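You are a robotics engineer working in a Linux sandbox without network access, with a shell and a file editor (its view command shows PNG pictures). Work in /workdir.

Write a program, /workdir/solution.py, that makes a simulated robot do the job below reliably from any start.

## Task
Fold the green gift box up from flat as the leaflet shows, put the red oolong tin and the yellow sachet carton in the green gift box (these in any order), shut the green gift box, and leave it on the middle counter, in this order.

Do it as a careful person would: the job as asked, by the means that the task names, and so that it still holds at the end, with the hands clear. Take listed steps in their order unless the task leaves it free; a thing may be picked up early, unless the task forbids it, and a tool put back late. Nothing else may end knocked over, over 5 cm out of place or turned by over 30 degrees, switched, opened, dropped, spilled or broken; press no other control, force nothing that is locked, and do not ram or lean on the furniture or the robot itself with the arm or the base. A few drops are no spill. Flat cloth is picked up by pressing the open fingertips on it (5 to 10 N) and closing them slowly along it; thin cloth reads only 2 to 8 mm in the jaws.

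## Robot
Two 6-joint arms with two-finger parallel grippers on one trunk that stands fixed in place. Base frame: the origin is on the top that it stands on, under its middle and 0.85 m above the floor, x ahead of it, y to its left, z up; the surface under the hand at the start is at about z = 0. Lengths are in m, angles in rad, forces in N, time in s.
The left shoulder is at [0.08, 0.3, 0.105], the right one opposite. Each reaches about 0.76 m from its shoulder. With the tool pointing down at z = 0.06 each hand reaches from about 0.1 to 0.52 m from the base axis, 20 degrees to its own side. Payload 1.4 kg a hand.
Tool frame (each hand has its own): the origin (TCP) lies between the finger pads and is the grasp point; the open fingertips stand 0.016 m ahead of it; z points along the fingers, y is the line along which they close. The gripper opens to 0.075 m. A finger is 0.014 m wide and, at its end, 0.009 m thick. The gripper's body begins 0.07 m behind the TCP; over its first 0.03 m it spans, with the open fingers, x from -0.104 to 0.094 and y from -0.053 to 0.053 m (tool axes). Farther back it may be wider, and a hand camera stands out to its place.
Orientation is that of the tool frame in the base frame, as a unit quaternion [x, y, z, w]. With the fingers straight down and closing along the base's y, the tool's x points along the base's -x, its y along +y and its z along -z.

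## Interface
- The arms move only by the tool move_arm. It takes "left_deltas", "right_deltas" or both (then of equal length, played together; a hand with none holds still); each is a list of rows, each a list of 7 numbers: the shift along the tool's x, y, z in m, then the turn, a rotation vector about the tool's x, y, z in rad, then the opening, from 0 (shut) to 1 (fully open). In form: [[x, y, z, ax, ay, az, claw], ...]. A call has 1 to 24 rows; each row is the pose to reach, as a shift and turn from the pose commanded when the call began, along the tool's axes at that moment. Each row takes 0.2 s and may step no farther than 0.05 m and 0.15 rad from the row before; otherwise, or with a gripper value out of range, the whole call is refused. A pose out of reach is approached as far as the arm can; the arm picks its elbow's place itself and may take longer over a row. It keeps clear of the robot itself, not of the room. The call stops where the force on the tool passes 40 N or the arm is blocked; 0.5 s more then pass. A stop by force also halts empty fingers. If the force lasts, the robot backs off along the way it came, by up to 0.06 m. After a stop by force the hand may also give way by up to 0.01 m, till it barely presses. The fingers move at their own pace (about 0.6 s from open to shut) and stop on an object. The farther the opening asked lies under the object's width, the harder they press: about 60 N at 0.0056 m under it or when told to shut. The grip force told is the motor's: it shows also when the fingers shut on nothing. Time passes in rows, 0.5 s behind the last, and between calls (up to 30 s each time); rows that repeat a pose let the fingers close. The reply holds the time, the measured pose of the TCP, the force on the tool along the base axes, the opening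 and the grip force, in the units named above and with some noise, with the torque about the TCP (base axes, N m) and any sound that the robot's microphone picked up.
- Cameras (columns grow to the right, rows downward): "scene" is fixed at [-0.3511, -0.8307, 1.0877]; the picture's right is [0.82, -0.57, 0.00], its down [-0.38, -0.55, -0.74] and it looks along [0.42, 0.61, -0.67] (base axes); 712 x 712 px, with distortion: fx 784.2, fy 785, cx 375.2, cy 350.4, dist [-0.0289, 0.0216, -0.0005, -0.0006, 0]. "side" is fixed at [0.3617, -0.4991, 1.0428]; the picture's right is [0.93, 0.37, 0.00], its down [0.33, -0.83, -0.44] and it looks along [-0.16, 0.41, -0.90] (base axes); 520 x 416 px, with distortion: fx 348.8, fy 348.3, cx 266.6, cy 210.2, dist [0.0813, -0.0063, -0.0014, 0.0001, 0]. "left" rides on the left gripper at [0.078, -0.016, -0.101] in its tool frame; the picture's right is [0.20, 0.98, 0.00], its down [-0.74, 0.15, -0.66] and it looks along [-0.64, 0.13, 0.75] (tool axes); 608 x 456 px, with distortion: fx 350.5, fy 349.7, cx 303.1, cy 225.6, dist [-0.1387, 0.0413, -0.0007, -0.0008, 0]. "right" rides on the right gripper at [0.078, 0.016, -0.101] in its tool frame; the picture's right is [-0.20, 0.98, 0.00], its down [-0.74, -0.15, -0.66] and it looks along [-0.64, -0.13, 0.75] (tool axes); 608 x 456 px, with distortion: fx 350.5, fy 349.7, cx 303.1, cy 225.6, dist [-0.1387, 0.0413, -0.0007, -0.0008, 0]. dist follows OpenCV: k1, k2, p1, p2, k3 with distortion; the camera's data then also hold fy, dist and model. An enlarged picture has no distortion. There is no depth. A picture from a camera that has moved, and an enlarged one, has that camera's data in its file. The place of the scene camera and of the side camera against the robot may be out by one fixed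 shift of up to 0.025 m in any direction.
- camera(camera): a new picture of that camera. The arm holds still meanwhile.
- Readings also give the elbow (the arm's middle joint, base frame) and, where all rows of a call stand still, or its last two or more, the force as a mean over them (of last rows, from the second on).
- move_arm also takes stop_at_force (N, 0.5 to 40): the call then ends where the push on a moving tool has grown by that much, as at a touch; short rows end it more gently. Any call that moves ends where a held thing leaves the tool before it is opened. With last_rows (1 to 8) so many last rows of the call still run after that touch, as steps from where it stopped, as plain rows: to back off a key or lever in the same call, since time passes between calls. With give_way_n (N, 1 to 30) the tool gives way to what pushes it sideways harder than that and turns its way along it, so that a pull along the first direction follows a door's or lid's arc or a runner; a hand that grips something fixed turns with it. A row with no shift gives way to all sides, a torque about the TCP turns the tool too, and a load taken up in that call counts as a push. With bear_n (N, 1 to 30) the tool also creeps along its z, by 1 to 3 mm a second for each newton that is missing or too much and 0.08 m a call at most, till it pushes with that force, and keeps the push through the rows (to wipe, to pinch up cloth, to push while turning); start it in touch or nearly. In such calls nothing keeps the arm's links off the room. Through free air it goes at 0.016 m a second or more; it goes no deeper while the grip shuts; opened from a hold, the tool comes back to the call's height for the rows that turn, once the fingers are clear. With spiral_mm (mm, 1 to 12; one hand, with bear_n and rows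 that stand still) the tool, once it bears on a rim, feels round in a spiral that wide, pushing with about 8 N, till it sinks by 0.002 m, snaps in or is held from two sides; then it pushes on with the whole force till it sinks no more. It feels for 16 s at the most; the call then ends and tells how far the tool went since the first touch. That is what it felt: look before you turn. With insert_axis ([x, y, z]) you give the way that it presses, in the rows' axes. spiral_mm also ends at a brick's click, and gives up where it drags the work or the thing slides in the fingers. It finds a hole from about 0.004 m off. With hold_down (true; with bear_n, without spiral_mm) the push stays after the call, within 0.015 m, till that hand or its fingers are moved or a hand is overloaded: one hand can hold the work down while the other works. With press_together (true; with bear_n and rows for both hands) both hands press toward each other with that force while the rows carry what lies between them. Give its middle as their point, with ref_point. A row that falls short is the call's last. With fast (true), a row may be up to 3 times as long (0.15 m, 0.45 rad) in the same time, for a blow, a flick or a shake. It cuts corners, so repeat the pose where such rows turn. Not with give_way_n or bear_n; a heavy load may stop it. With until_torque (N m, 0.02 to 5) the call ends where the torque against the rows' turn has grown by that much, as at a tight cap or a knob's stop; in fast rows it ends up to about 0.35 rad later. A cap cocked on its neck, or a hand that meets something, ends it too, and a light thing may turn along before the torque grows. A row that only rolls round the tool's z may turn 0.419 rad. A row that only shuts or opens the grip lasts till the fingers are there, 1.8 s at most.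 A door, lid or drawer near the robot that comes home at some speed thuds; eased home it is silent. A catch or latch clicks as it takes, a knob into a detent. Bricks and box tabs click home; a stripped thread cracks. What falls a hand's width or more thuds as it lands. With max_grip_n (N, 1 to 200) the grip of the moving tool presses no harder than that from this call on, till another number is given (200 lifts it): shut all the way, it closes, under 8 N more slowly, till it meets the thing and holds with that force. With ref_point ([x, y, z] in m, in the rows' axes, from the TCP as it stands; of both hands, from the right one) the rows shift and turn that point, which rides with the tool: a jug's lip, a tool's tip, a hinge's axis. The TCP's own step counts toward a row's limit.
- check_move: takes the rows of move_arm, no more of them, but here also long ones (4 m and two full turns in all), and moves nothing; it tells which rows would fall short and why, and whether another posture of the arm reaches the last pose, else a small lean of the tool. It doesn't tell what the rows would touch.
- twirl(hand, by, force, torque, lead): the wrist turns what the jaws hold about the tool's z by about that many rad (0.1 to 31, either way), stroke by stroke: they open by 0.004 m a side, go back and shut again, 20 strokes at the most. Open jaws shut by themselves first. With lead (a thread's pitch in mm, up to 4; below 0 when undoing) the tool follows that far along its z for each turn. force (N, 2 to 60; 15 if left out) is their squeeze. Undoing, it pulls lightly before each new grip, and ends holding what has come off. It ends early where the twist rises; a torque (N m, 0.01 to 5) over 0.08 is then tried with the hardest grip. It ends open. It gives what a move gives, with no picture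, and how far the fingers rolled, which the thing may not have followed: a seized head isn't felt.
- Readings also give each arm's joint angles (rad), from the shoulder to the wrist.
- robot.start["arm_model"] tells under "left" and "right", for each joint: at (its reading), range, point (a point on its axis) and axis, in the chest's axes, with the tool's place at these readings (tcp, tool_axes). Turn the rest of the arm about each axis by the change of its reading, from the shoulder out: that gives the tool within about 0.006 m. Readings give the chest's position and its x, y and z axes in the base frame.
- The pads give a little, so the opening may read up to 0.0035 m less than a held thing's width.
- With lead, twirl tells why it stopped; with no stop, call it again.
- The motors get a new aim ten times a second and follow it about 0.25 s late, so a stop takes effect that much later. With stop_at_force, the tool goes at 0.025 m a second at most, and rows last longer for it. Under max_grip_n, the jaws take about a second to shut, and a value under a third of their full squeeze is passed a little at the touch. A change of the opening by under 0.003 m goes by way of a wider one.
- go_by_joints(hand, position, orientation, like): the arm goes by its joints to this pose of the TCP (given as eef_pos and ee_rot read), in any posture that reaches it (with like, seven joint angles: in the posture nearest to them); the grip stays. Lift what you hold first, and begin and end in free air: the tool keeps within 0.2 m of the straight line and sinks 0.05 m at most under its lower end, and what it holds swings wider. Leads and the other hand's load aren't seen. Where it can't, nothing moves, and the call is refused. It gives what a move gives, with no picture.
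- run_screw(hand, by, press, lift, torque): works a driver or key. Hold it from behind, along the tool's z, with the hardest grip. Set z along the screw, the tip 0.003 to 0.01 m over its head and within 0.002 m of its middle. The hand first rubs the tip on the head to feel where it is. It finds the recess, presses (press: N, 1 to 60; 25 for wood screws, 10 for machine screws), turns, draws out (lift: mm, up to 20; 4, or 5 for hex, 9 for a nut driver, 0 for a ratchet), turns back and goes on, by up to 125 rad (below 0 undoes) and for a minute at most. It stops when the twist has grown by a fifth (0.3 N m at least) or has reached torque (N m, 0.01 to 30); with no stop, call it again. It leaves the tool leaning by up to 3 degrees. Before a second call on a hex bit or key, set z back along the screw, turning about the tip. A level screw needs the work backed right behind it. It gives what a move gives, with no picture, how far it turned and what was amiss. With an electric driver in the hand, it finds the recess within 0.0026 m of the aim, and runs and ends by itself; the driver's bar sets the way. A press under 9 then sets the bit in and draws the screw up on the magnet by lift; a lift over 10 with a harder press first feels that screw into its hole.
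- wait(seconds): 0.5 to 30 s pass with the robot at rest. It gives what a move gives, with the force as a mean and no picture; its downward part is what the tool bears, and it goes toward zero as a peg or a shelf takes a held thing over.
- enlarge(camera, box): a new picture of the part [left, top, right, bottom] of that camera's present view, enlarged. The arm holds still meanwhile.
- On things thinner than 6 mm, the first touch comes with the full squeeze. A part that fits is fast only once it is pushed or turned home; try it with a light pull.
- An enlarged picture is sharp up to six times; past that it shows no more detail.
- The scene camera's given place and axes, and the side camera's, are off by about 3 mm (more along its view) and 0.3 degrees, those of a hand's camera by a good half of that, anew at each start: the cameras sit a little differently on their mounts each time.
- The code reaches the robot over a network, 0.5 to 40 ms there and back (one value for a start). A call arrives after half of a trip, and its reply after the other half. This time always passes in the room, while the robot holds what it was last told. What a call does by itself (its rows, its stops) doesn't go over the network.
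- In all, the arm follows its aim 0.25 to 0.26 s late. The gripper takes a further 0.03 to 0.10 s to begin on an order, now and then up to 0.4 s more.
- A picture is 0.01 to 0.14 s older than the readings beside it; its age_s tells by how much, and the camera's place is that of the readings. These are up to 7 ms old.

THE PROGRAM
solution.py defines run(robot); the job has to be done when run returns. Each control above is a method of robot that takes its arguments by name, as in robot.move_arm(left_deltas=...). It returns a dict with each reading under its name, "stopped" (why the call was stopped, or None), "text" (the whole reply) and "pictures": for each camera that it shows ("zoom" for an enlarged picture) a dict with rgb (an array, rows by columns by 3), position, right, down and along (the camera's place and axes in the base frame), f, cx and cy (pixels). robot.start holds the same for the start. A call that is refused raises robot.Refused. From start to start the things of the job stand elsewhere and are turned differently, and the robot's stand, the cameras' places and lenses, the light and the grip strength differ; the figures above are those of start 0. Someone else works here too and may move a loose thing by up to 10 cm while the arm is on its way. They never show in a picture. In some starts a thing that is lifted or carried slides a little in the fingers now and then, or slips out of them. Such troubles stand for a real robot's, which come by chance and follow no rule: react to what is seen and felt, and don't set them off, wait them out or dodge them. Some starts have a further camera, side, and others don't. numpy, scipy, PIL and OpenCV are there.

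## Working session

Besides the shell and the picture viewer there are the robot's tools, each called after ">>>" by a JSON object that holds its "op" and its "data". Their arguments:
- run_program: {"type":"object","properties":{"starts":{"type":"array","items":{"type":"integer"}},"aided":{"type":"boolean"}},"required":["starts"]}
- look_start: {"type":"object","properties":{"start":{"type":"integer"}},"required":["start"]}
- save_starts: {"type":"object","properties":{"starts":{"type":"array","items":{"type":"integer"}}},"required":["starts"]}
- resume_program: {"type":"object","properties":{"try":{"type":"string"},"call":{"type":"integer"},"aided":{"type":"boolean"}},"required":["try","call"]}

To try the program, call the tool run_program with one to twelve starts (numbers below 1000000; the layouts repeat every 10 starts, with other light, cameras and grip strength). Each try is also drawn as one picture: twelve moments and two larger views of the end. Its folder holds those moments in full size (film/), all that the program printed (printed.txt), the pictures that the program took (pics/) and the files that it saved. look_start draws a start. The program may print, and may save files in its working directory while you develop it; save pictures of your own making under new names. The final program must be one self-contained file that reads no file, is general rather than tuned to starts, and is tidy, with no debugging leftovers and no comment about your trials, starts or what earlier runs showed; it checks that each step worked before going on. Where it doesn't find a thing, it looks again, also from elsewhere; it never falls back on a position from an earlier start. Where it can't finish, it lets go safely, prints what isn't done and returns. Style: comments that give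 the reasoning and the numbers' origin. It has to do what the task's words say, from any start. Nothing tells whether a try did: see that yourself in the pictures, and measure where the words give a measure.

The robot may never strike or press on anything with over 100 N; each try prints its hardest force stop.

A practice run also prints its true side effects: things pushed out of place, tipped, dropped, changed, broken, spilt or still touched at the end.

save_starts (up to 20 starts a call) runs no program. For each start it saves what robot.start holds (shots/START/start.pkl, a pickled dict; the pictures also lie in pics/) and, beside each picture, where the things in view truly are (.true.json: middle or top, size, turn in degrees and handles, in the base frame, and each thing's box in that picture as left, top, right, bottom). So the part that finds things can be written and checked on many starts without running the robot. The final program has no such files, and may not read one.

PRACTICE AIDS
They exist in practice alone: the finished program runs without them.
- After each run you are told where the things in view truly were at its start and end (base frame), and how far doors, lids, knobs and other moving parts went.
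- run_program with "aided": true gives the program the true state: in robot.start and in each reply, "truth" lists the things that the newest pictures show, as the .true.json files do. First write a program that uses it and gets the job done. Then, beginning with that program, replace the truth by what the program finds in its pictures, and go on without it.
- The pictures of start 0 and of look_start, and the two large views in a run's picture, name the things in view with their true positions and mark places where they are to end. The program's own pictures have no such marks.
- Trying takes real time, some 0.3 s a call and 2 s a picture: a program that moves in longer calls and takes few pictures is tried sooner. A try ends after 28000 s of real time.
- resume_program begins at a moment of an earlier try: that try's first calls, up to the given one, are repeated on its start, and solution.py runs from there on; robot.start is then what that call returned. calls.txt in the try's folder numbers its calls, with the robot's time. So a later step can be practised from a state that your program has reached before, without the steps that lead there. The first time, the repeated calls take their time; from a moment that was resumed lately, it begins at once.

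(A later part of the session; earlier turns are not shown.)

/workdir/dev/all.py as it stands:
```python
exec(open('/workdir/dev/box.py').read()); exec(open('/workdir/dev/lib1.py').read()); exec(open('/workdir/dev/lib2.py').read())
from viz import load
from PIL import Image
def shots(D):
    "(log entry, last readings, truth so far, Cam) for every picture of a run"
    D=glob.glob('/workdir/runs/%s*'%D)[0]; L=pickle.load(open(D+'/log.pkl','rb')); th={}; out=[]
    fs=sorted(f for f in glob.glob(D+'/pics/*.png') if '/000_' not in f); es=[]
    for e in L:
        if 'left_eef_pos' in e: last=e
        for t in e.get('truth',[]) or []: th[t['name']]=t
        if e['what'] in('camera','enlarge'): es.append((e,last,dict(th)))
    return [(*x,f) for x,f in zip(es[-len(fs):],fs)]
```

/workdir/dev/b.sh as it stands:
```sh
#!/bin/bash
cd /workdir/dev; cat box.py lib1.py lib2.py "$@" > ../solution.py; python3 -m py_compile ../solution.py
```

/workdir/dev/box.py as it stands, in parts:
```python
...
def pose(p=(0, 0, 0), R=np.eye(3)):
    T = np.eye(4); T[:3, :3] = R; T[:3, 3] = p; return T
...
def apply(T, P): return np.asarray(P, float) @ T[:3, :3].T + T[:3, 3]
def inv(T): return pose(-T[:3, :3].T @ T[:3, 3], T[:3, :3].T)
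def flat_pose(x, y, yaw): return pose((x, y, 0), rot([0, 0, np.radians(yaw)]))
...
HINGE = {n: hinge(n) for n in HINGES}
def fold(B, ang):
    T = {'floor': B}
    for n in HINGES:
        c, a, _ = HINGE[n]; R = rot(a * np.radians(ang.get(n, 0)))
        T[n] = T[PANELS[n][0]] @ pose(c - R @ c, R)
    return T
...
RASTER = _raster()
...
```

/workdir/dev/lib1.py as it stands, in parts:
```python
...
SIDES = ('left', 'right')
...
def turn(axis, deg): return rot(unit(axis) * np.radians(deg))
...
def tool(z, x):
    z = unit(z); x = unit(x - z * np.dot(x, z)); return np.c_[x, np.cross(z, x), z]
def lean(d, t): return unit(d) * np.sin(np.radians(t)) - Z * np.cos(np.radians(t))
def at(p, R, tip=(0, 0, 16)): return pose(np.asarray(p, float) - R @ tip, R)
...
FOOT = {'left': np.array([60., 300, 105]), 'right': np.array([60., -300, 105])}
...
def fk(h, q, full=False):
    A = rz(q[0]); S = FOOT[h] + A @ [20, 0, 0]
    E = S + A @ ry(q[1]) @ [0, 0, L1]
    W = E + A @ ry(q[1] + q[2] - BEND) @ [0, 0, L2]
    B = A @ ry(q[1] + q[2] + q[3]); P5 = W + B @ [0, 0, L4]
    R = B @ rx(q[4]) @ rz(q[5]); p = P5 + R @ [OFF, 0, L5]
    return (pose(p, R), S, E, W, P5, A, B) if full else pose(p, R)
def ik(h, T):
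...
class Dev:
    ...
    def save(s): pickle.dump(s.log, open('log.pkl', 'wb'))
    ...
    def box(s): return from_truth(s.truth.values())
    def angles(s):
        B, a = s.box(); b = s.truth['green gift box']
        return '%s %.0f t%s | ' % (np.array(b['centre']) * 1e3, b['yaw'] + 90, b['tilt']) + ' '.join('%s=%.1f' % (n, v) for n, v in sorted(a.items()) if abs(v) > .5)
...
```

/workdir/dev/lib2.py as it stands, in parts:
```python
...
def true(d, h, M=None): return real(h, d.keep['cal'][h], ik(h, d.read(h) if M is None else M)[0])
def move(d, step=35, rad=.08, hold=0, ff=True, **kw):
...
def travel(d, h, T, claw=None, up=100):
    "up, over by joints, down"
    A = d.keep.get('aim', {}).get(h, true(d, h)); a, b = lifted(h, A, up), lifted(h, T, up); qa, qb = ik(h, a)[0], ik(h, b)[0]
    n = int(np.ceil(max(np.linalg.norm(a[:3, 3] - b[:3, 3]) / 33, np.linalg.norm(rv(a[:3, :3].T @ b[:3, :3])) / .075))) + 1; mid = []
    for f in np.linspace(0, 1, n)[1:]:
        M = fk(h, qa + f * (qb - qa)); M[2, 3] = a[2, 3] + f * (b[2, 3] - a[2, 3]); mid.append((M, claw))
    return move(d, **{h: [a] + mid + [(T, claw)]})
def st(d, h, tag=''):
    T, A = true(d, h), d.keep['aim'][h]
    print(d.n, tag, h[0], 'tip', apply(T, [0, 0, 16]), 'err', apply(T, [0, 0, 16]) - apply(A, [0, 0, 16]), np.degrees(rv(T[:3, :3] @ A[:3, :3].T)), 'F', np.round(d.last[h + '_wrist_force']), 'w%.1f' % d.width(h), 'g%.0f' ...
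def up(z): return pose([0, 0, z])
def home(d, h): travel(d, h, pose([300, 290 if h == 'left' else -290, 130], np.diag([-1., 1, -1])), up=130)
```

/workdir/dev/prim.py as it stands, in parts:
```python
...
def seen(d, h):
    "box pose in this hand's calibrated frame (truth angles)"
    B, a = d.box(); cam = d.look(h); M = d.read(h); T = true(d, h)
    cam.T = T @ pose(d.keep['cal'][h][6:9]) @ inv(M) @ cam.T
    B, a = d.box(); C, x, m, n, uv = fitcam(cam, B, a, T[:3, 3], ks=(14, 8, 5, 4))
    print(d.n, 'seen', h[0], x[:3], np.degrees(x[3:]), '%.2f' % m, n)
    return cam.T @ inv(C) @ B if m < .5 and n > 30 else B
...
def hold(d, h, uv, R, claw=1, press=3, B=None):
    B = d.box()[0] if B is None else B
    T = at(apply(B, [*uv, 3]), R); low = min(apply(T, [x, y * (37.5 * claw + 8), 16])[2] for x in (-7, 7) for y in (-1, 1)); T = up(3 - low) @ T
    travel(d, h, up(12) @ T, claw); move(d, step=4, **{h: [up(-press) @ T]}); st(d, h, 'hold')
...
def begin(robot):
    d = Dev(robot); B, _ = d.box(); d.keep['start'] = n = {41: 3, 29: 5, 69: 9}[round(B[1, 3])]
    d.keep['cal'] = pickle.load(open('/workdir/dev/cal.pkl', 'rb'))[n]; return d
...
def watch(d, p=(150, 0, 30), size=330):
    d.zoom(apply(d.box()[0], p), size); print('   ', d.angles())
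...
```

```bash
cd /workdir/dev
cat >> prim.py <<'E'
def lands(d, Ts, deep=3.5):
    move(d, step=3, **{h: [up(3) @ T, up(-deep) @ T] for h, T in Ts.items()}); out = {}
    for h, T in Ts.items():
        F = d.last[h + '_wrist_force'][2]; out[h] = apply(true(d, h), [0, 0, 16])[2] - apply(T, [0, 0, 16])[2] + .08 * max(F, 0); print(d.n, 'land', h, '%.1f F%.0f' % (out[h], F))
    return out
def pull(d, to):
    B = d.box()[0]; U = B[:3, 0]; R = tool(lean(U, 9), -U); T = {}
    for h, s in zip(SIDES, (1, -1)):
        T[h] = at(apply(B, [59, s * 142, 0]), R, [7, 0, 16]); travel(d, h, up(15) @ T[h], 0)
    dz = lands(d, T); G = {h: at([52, s * 136, 0], B[:3, :3].T @ R, [7, 0, 16]) for h, s in zip(SIDES, (1, -1))}
    move(d, step=8, rad=.03, hold=2, **{h: [up(dz[h]) @ T[h], up(dz[h]) @ B @ G[h], up(dz[h]) @ to @ G[h]] for h in SIDES})
    for h in SIDES: st(d, h, 'pulled')
    A = {h: true(d, h) for h in SIDES}; move(d, **{h: [pose([3, 0, 3]) @ A[h], pose([3, 0, 50]) @ A[h]] for h in SIDES}); watch(d)
def lift(d, h, n, along, cam, radius, to, pre=15, tilt=-3):
    "friction lift of the edge `radius` out from hinge n"
    B, a = d.box(); c, ax, out = HINGE[n]; c = c + ax * along
    R = tool(lean(-out, -tilt), ax * np.sign(ax @ cam)); tip = [0, -8 * np.sign(R[:, 1] @ out), 16]; dz = 0
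    def P(th, o, z=0): th = np.radians(th); return up(dz + z) @ B @ at(c + out * (radius * np.cos(th) + o) + Z * (radius * np.sin(th) - 1.5), R, tip)
    travel(d, h, P(0, 7, 18), 0); B = seen(d, h); watch(d)
    def rep(t):
        T = inv(B) @ true(d, h); p = apply(T, tip) - c; print(d.n, t, 'out %.1f z %.1f' % (p @ out, p[2] + 1.5 - dz), 'lean %.1f' % np.degrees(T[:3, 2] @ out), np.round(d.last[h + '_wrist_force']), d.angles())
    dz = lands(d, {h: P(0, 5, .8)})[h] + .8
    move(d, step=4, **{h: [P(0, 5, -.3), P(0, -pre, -.8)]}); rep('pre'); t0 = 0
    move(d, step=1, **{h: [P(0, -pre, 2)]}); rep('up')
    for th in to:
        move(d, step=6, **{h: [P(t, -pre * min(1, 1.2 - t / 70)) for t in np.linspace(t0, th, 4)[1:]]}); rep(th); t0 = th
    return P
E
cat > e11.py <<'E'
def run(robot):
    d = begin(robot); s = d.keep['start']
    try:
        pull(d, flat_pose(85, 105, 0)); home(d, 'left')
        B = d.box()[0]; U, V = B[:3, 0], B[:3, 1]
        hold(d, 'right', (25, 0), tool(lean(V + .3 * U, 25), -V - .3 * U), claw=0, press=7)
        P = lift(d, 'left', 'tuck', 0, Y, 54, (10, 25, 45, 60), pre=16 if s == 9 else 22)
        watch(d); move(d, left=[P(45, 15)]); watch(d)
    finally:
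        d.save()
E
./b.sh prim.py e11.py
```

```text
(no output)
```

>>> {"op": "run_program", "data": {"starts": [5,9], "aided": true}}

```text
start 5: the program ran to its end; ended at 40 s after 23 calls; force stops 0; side effects: none; picture: runs/025_start5/film.png
truly, at the start (base frame, m): green gift box middle [0.139, 0.029, 0.002], turned -93.0 degrees; red oolong tin middle [0.27, 0.369, 0.009], turned 16.0 degrees; green gift box inside top [0.143, 0.029, 0.003], turned -93.0 degrees; yellow sachet carton middle [0.25, -0.222, 0.009], turned -67.0 degrees; middle counter top [0.23, 0.02, 0.0], turned -90.0 degrees; gift box leaflet middle [0.502, 0.092, 0.133], turned -90.0 degrees; green gift box left lid wing middle [0.307, 0.114, 0.002], turned to 0.0 degrees (shut 90.0, open 0.0); green gift box left back ear middle [0.225, 0.127, 0.002], turned to 0.0 degrees (shut 90.0, open 0.0); green gift box right lid wing middle [0.296, -0.074, 0.002], turned to 0.0 degrees (shut 90.0, open 0.0); green gift box left inner wall middle [0.149, 0.21, 0.002], turned to -0.0 degrees (shut 90.0, open 0.0); green gift box left wall top middle [0.147, 0.177, 0.002], turned to -0.0 degrees (shut 90.0, open 0.0); green gift box tuck flap middle [0.377, 0.016, 0.002], turned to -0.0 degrees (shut 90.0, open 0.0); green gift box right back ear middle [0.213, -0.078, 0.002], turned to 0.0 degrees (shut 90.0, open 0.0); green gift box lid middle [0.301, 0.02, 0.002], turned to -0.0 degrees (shut 90.0, open 0.0); green gift box left outer wall middle [0.145, 0.143, 0.002], turned to -0.0 degrees (shut 90.0, open 0.0); green gift box right inner wall middle [0.128, -0.151, 0.002], turned to -0.0 degrees (shut 90.0, open 0.0)
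truly, at the end (base frame, m): green gift box middle [0.059, 0.101, 0.002], turned -91.0 degrees; red oolong tin middle [0.27, 0.369, 0.009], turned 16.0 degrees; green gift box inside top [0.063, 0.101, 0.003], turned -91.0 degrees; yellow sachet carton middle [0.25, -0.222, 0.009], turned -67.0 degrees; middle counter top [0.23, 0.02, 0.0], turned -90.0 degrees; green gift box back wall middle [0.141, 0.099, 0.002], turned to 0.0 degrees (shut 90.0, open 0.0); green gift box tuck flap middle [0.298, 0.097, 0.002], turned to -0.0 degrees (shut 90.0, open 0.0); green gift box right back ear middle [0.137, -0.003, 0.002], turned to 1.1 degrees (shut 90.0, open 0.0); green gift box lid middle [0.221, 0.098, 0.002], turned to 0.0 degrees (shut 90.0, open 0.0); green gift box left back ear middle [0.141, 0.202, 0.002], turned to 0.1 degrees (shut 90.0, open 0.0); green gift box right outer wall middle [0.057, -0.013, 0.002], turned to 0.0 degrees (shut 90.0, open 0.0); green gift box left outer wall middle [0.06, 0.215, 0.002], turned to -0.0 degrees (shut 90.0, open 0.0); green gift box front wall middle [-0.023, 0.102, 0.002], turned to -0.0 degrees (shut 90.0, open 0.0); gift box leaflet middle [0.502, 0.092, 0.133], turned -90.0 degrees; green gift box right lid wing middle [0.219, 0.004, 0.002], turned to 0.0 degrees (shut 90.0, open 0.0); green gift box left lid wing middle [0.223, 0.192, 0.002], turned to 0.0 degrees (shut 90.0, open 0.0)
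truly, parts that move: green gift box left lid wing turns from 90 (shut) to 0 (open) degrees: 0 at the start, 0 to 0 on the way, 0 at the end; green gift box left back ear turns from 90 (shut) to 0 (open) degrees: 0 at the start, 0 to 0.1 on the way, 0.1 at the end; green gift box right lid wing turns from 90 (shut) to 0 (open) degrees: 0 at the start, 0 to 0 on the way, 0 at the end; green gift box left inner wall turns from 90 (shut) to 0 (open) degrees: -0 at the start, -0 to -0 on the way, -0 at the end; green gift box left wall top turns from 90 (shut) to 0 (open) degrees: -0 at the start, -0 to 0.1 on the way, 0.1 at the end; green gift box tuck flap turns from 90 (shut) to 0 (open) degrees: -0 at the start, -0 to -0 on the way, -0 at the end; green gift box right back ear turns from 90 (shut) to 0 (open) degrees: 0 at the start, 0 to 1.1 on the way, 1.1 at the end; green gift box lid turns from 90 (shut) to 0 (open) degrees: -0 at the start, -0 to -0 on the way, 0 at the end
3 land left 0.7 F23
3 land right -2.2 F11
NOTE 4 left hand out of reach, approached as far as the arm can: row 16 (row 16: the arm would meet the robot's body; short by 0.01 m and 0.0 rad)
4 pulled l tip [151.3 232.    1. ] err [ 7.4 -9.  -0.8] [-0.7 -0.5  0.5] F [ 2. -4.  3.] w0.3 g44
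4 pulled r tip [141.3 -39.9   0.3] err [-2.6 -8.9  1.4] [-2.4  0.3  0.4] F [-0. -6. -1.] w0.1 g42
    [88. 99.  2.] -1 t0 | bearR=1.1
NOTE 9 right hand out of reach, approached as far as the arm can: row 2 (row 2: the arm would meet the robot's body; short by 0.006 m and 0.0 rad)
9 hold r tip [114.2 100.5  19.1] err [ 1.3  2.  20.2] [ 0.5  0.1 -0.3] F [-2. -1.  2.] w0.1 g42
!! reach left 0.02
12 seen l [-1.1  3.6  2.4] [ 0.3 -0.2  0.1] 0.27 94
    [88. 99.  2.] -1 t0 | bearR=1.1
14 land left 1.1 F27
15 pre out 47.3 z -1.2 lean 1.9 [ 7.  0. 18.] [87. 99.  2.] -1 t0 | bearR=1.1
16 up out 47.5 z 0.0 lean 1.3 [5. 2. 9.] [87. 99.  2.] -1 t0 | bearR=1.1
17 10 out 24.8 z 2.9 lean -4.3 [-0.  2. -2.] [ 62. 101.   2.] -1 t0 | bearR=1.1
18 25 out 20.3 z 15.3 lean -5.3 [ 1.  0. -3.] [ 59. 101.   2.] -1 t0 | bearR=1.1
19 45 out 15.8 z 30.9 lean -5.0 [-1.  0. -3.] [ 59. 101.   2.] -1 t0 | bearR=1.1
20 60 out 8.4 z 38.4 lean -5.4 [ 5. -4. -0.] [ 59. 101.   2.] -1 t0 | bearR=1.1
    [ 59. 101.   2.] -1 t0 | bearR=1.1
    [ 59. 101.   2.] -1 t0 | bearR=1.1

start 9: the program ran to its end; ended at 40 s after 23 calls; force stops 0; side effects: gift box is still touched; picture: runs/025_start9/film.png
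truly, at the start (base frame, m): green gift box middle [0.133, 0.069, 0.002], turned -102.0 degrees; red oolong tin middle [0.289, 0.321, 0.009], turned 114.0 degrees; green gift box inside top [0.137, 0.068, 0.003], turned -102.0 degrees; yellow sachet carton middle [0.372, -0.156, 0.009], turned 23.0 degrees; middle counter top [0.23, 0.02, 0.0], turned -90.0 degrees; gift box leaflet middle [0.504, 0.117, 0.133], turned -90.0 degrees; green gift box left lid wing middle [0.311, 0.128, 0.002], turned to 0.0 degrees (shut 90.0, open 0.0); green gift box left back ear middle [0.233, 0.153, 0.002], turned to 0.0 degrees (shut 90.0, open 0.0); green gift box left inner wall middle [0.17, 0.246, 0.002], turned to -0.0 degrees (shut 90.0, open 0.0); green gift box left wall top middle [0.163, 0.213, 0.002], turned to -0.0 degrees (shut 90.0, open 0.0); green gift box left outer wall middle [0.156, 0.18, 0.002], turned to -0.0 degrees (shut 90.0, open 0.0); green gift box right lid wing middle [0.273, -0.057, 0.002], turned to 0.0 degrees (shut 90.0, open 0.0); green gift box tuck flap middle [0.367, 0.02, 0.002], turned to -0.0 degrees (shut 90.0, open 0.0); green gift box lid middle [0.292, 0.035, 0.002], turned to -0.0 degrees (shut 90.0, open 0.0); green gift box back wall middle [0.213, 0.052, 0.002], turned to -0.0 degrees (shut 90.0, open 0.0); green gift box right back ear middle [0.191, -0.048, 0.002], turned to 0.0 degrees (shut 90.0, open 0.0)
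truly, at the end (base frame, m): green gift box middle [0.082, 0.108, 0.002], turned -92.0 degrees; red oolong tin middle [0.289, 0.321, 0.009], turned 114.0 degrees; green gift box inside top [0.086, 0.107, 0.003], turned -92.0 degrees; yellow sachet carton middle [0.372, -0.156, 0.009], turned 23.0 degrees; middle counter top [0.23, 0.02, 0.0], turned -90.0 degrees; green gift box back wall middle [0.164, 0.105, 0.002], turned to 0.1 degrees (shut 90.0, open 0.0); green gift box tuck flap middle [0.321, 0.101, 0.003], turned to 1.0 degrees (shut 90.0, open 0.0); green gift box front wall middle [0.001, 0.11, 0.002], turned to 0.1 degrees (shut 90.0, open 0.0); green gift box right outer wall middle [0.079, -0.006, 0.002], turned to 0.1 degrees (shut 90.0, open 0.0); green gift box right back ear middle [0.16, 0.003, 0.002], turned to 0.5 degrees (shut 90.0, open 0.0); green gift box left outer wall middle [0.086, 0.222, 0.002], turned to 0.5 degrees (shut 90.0, open 0.0); green gift box left back ear middle [0.166, 0.208, 0.002], turned to 0.0 degrees (shut 90.0, open 0.0); green gift box lid middle [0.245, 0.103, 0.002], turned to 0.4 degrees (shut 90.0, open 0.0); gift box leaflet middle [0.504, 0.117, 0.133], turned -90.0 degrees; green gift box right front ear middle [-0.001, 0.007, 0.002], turned to 0.0 degrees (shut 90.0, open 0.0); green gift box right wall top middle [0.078, -0.04, 0.002], turned to 0.0 degrees (shut 90.0, open 0.0)
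truly, parts that move: green gift box left lid wing turns from 90 (shut) to 0 (open) degrees: 0 at the start, 0 to 0 on the way, 0 at the end; green gift box left back ear turns from 90 (shut) to 0 (open) degrees: 0 at the start, 0 to 0 on the way, 0 at the end; green gift box left inner wall turns from 90 (shut) to 0 (open) degrees: -0 at the start, -0 to -0 on the way, 0 at the end; green gift box left wall top turns from 90 (shut) to 0 (open) degrees: -0 at the start, -0 to 0.1 on the way, 0.1 at the end; green gift box left outer wall turns from 90 (shut) to 0 (open) degrees: -0 at the start, -0 to 0.6 on the way, 0.5 at the end; green gift box right lid wing turns from 90 (shut) to 0 (open) degrees: 0 at the start, 0 to 0 on the way, 0 at the end; green gift box tuck flap turns from 90 (shut) to 0 (open) degrees: -0 at the start, -0 to 2.3 on the way, 1 at the end; green gift box lid turns from 90 (shut) to 0 (open) degrees: -0 at the start, -0 to 7 on the way, 0.4 at the end
3 land left -0.5 F18
3 land right -2.2 F9
NOTE 4 left hand out of reach, approached as far as the arm can: row 15 (row 15: the arm would meet the robot's body; short by 0.008 m and 0.017 rad)
4 pulled l tip [149.4 239.1  -0.5] err [ 5.5 -1.9 -1.1] [ 0.6  0.1 -1.1] F [ 0. -2.  0.] w0.0 g45
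4 pulled r tip [141.8 -32.9  -0.8] err [-2.1 -1.9  0.3] [-0.6  0.4  0.3] F [-2. -6. -1.] w0.0 g45
    [ 86. 106.   2.] -1 t0 | 
9 hold r tip [109.2 105.1   1.7] err [-1.8 -0.4  2.8] [ 0.1  0.2 -0.3] F [-0. -2. 14.] w0.0 g44
12 seen l [0.2 3.8 3.3] [ 0.6 -0.3  0. ] 0.24 100
    [ 86. 106.   2.] -1 t0 | 
14 land left 1.2 F20
15 pre out 54.6 z -0.9 lean 1.3 [ 8. -1. 10.] [ 86. 106.   2.] -1 t0 | 
16 up out 49.7 z 0.4 lean -0.2 [ 2.  3. -2.] [ 86. 106.   2.] -1 t0 | 
17 10 out 49.8 z 5.0 lean -0.5 [ 6. -2. -2.] [ 86. 106.   2.] -1 t0 | back=0.7 lid=0.7
18 25 out 48.9 z 18.8 lean -0.3 [ 5.  0. -4.] [ 86. 106.   2.] -1 t0 | back=2.8 lid=2.9
19 45 out 46.0 z 35.2 lean 0.5 [ 8.  0. -2.] [ 86. 106.   2.] -1 t0 | back=4.8 lid=5.8 tuck=1.5
20 60 out 41.3 z 40.6 lean 1.2 [10. -4.  0.] [ 83. 107.   2.] -2 t0 | back=5.1 lid=7.0 outerL=0.6 tuck=2.3
    [ 83. 107.   2.] -2 t0 | back=5.1 lid=7.0 outerL=0.6 tuck=2.3
    [ 82. 108.   2.] -2 t0 | tuck=1.0
```

```bash
cd /workdir/dev
cat > clr.py <<'E'
from all import *
from scipy.spatial.distance import cdist
def _grip():
    F=[]
    for b in np.arange(0,80,6.25):
        x0=-np.interp(b,[0,8,50,75],[7,7,50,100]); t=np.interp(b,[0,27,72],[8,8,22])
        for x in np.linspace(x0,7,max(2,int((7-x0)/12)+2)):
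            for y in (0,t): F.append((x,y,16-b))
    Bd=[(x,y,16-b) for x in np.linspace(-102,8,8) for y in np.linspace(-45,45,7) for b in (86,105)]
    Bd+=[(78+x,y,-101+z) for x in(-16,0,16) for y in(-32,-16,0,16,32) for z in(-16,0,16)]+[(x,y,-115) for x in range(0,70,14) for y in(-15,15)]
    Bd+=[(-44+32*np.cos(a),32*np.sin(a),16-b) for a in np.arange(0,6.28,.7) for b in range(110,200,18)]
    return np.array(F),np.array(Bd,float)
FING,BODY=_grip()
def points(T,w):
    F=np.r_[FING+[0,w/2,0],(FING+[0,w/2,0])*[1,-1,1]]; return apply(T,np.r_[F,BODY]),np.r_[16-F[:,2],16-BODY[:,2]]
DT=[cv2.distanceTransform(np.pad((RASTER[::2,::2]!=i).astype(np.uint8),200,constant_values=1),cv2.DIST_L2,5)/2 for i in range(len(NAMES))]
def pdist(P,T,n):
    Q=(P-T[n][:3,3])@T[n][:3,:3]; D=DT[NAMES.index(n)]
    d=D[np.clip((Q[:,1]+330)*2,0,D.shape[0]-1).astype(int),np.clip((Q[:,0]+220)*2,0,D.shape[1]-1).astype(int)]
    return np.hypot(d,np.maximum(abs(Q[:,2]-1.5)-1.5,0))
def arm_points(h,T):
    q,m=ik(h,T); _,S,E,W,P5,_,_=fk(h,q,True); f=np.linspace(0,1,8)[:,None]
    return np.r_[S+f*(E-S),E+f*(W-E),W+f[1::2]*(P5-W)],q,m
def gaps(h,T,w,TT,skip=(),leaf=400,other=None,near=30):
    P,b=points(T,w); A,q,m=arm_points(h,T); o={'ik':m*150}; PA=np.r_[P,A]; r=np.r_[0*b,np.full(len(A),38)]; far=np.r_[b>near,np.ones(len(A),bool)]
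    for n in NAMES:
        d=pdist(PA,TT,n)-r; o[n]=(d[far] if n in skip else d).min()
    o['table']=(PA[:,2]-r)[far].min(); o['post']=(np.hypot(PA[:,0],PA[:,1])-r-np.where(PA[:,2]-r<80,45,25)).min()-15
    o['leaf']=((leaf+PA[:,2]*.45-PA[:,0])*.91-r).min()
    o['own']=cdist(P,np.r_[A[:6],FOOT[h]-np.outer([0,35,70],Z)]).min()-55
    if other is not None:
        k,T2,w2=other; A2=np.r_[arm_points(k,T2)[0],FOOT[k]-np.outer([0,35,70],Z)]; P2=points(T2,w2)[0][::2]
        o['other']=(cdist(PA[::2],np.r_[P2,A2])-r[::2,None]-np.r_[np.zeros(len(P2)),np.full(len(A2),45)]).min()-25
    return o,q
def fmt(o,q): return 'q%s '%np.degrees(q).round().astype(int)+' '.join('%s:%.0f'%x for x in sorted(o.items(),key=lambda x:x[1])[:4] if x[1]<40)
def report(h,T,w,B,ang,skip=(),leaf=400,other=None,near=30): return fmt(*gaps(h,T,w,fold(B,ang),skip,leaf,other,near))
def D(a): return np.array([np.cos(np.radians(a)),np.sin(np.radians(a)),0])
def ori(az,t,cam): "points along azimuth az, leaning t; camera toward azimuth cam (before leaning)"; return turn(np.cross(D(az),Z),t)@tool(-Z,D(cam))
E
cat > t.py <<'E'
from clr import *
import itertools
def chain(B,h,v,th,side):
    a=dict(back=th,lid=min(th*1.2,18),tuck=min(th*.3,8)); p=apply(inv(B)@fold(B,a)['tuck'],[266,v,0]); s=1 if h=='left' else -1
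    R=turn(X,-s*side)@tool(lean(-X,3),Y*s); return B@at(p,R,[0,-8*np.sign(R[0,1]),16]),a
for leaf,x,y,yaw in ((403,100,105,0),(403,110,130,-15),(353,55,140,0),(353,65,150,-20),(353,75,170,-30)):
    B=flat_pose(x,y,yaw)
    for h,k,v in (('left','right',-30),('left','right',30),('right','left',-30)):
        Ls=[chain(B,h,v,th,sd) for th,sd in ((0,0),(20,10),(45,30))]; TT=[fold(B,a) for T,a in Ls]
        o=[gaps(h,T,0,t,('tuck',),leaf) for (T,a),t in zip(Ls,TT)]; best=[]
        for hv,az,t,cam in itertools.product((v-30,v+30),range(0,360,45),(15,30),range(0,360,45)):
            H=B@at([30,hv,3],ori(az,t,cam))
            if ik(k,H)[1]<.1: continue
            g,q=gaps(k,H,0,TT[2],('floor','back'),leaf,(h,Ls[2][0],0)); best.append((min(g.values()),hv,az,t,cam,fmt(g,q)))
        print(leaf,x,y,yaw,h,v,'|',fmt(*min(o,key=lambda o:min(o[0].values()))),'|',max(best)[1:])
E
time python3 t.py
```

```text
403 100 105 0 left -30 | q[-40  37  81  65   2  50] leaf:15 tuck:28 table:30 | (0, 90, 15, 270, 'q[ 80  29  92  44  -3 -10] back:28 floor:28 table:31 post:33')
403 100 105 0 left 30 | q[-33  29  93  60   2  57] leaf:15 tuck:28 table:30 | (0, 90, 15, 270, 'q[ 80  29  92  44  -3 -10] back:28 floor:28 table:31 post:33')
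403 100 105 0 right -30 | q[ 52  74  14  94  -2 -38] ik:-99 leaf:15 tuck:28 table:30 | (0, 90, 15, 90, 'q[-76  15 117  62  -4  13] floor:22 back:24 bearR:25 post:25')
403 110 130 -15 left -30 | q[-45  26  69  83  10  60] ik:14 tuck:27 | (0, 90, 15, 270, 'q[79 33 86 46  1  4] other:19 post:20 back:28 floor:28')
403 110 130 -15 left 30 | q[-29   2  86  87  30  75] ik:2 tuck:23 | (0, 90, 15, 270, 'q[79 33 86 46  1  4] post:20 other:21 back:28 floor:28')
403 110 130 -15 right -30 | q[ 48  58  43  80  -3 -27] leaf:-1 ik:21 tuck:28 table:30 | (0, 0, 30, 180, 'q[-80 -24 149  41 -27 -62] floor:24 table:27 back:37')
353 55 140 0 left -30 | q[-40  25 100  58   2  50] leaf:11 tuck:28 table:30 | (-60, 135, 15, 270, 'q[ 81  28  94  49 -12  -8] other:16 outerR:16 wingR:17 bearR:18')
353 55 140 0 left 30 | q[-24 -19 104  85  28  64] ik:9 tuck:23 | (60, 135, 30, 0, 'q[ 84  35  87  39 -23 -92] lid:4 other:13 outerL:16 post:16')
353 55 140 0 right -30 | q[ 58  74  14  94  -3 -32] ik:-112 leaf:11 tuck:28 table:30 | (0, 0, 30, 180, 'q[-100  -18  145   59  -29 -101] floor:24 table:27 back:37')
353 65 150 -20 left -30 | q[-52  33  88  62   2  58] leaf:16 tuck:28 table:30 | (0, 135, 30, 0, 'q[ 85  20 110  24 -14 -72] lid:4 post:9 wingR:14 back:18')
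353 65 150 -20 left 30 | q[-44  27  97  59   1  66] leaf:-2 tuck:28 table:30 | (0, 135, 30, 0, 'q[ 85  20 110  24 -14 -72] lid:4 post:9 wingR:14 back:18')
353 65 150 -20 right -30 | q[ 53  46  65  70  -3 -17] leaf:-3 tuck:28 table:30 | (0, 0, 30, 180, 'q[-97 -28 151  50 -29 -75] floor:24 own:24 table:27 back:37')
353 75 170 -30 left -30 | q[-48  -1  89  85  29  71] ik:8 tuck:22 | (0, 45, 15, 225, 'q[85 43 69 63 14 70] other:5 post:7 lid:10 back:26')
353 75 170 -30 left 30 | q[-35  -1  90  93  30  86] ik:-12 tuck:23 | (0, 45, 15, 225, 'q[85 43 69 63 14 70] post:7 lid:10 other:21 back:26')
353 75 170 -30 right -30 | q[52 39 77 64 -3 -8] leaf:-1 tuck:28 table:30 | (0, 45, 15, 45, 'q[-105  -12  145   55  -13   59] post:19 floor:22 table:25 lid:32')
real	0m8.014s
user	0m7.472s
sys	0m0.631s
```

```bash
cd /workdir; ls dev runs
```

```text
dev:
all.py
b.sh
box.py
cal.pkl
cal.py
cal2.py
cal3.py
cal4.py
cal5.py
caldata.pkl
clr.py
dry.py
e1.py
e10.py
e11.py
e2.py
e3.py
e4.py
e5.py
e6.py
e7.py
e8.py
e9.py
fit0.py
kin.py
lag.py
last.sh
lib0.py
lib1.py
lib2.py
mont.py
prim.py
self.pkl
self1.py
self2.pkl
self2.py
self3.py
self4.py
t.py
viz.py

runs:
002_start6
003_start1
004_start1
005_start1
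006_start1
007_start1
008_start1
009_start1
010_start1
011_start1
012_start1
013_start3
013_start4
014_start3
015_start3
016_start3
017_start3
018_start3
018_start5
018_start9
019_start3
019_start5
020_start9
021_start9
022_start3
022_start5
022_start9
023_start5
023_start9
024_start5
024_start9
025_start5
025_start9
```

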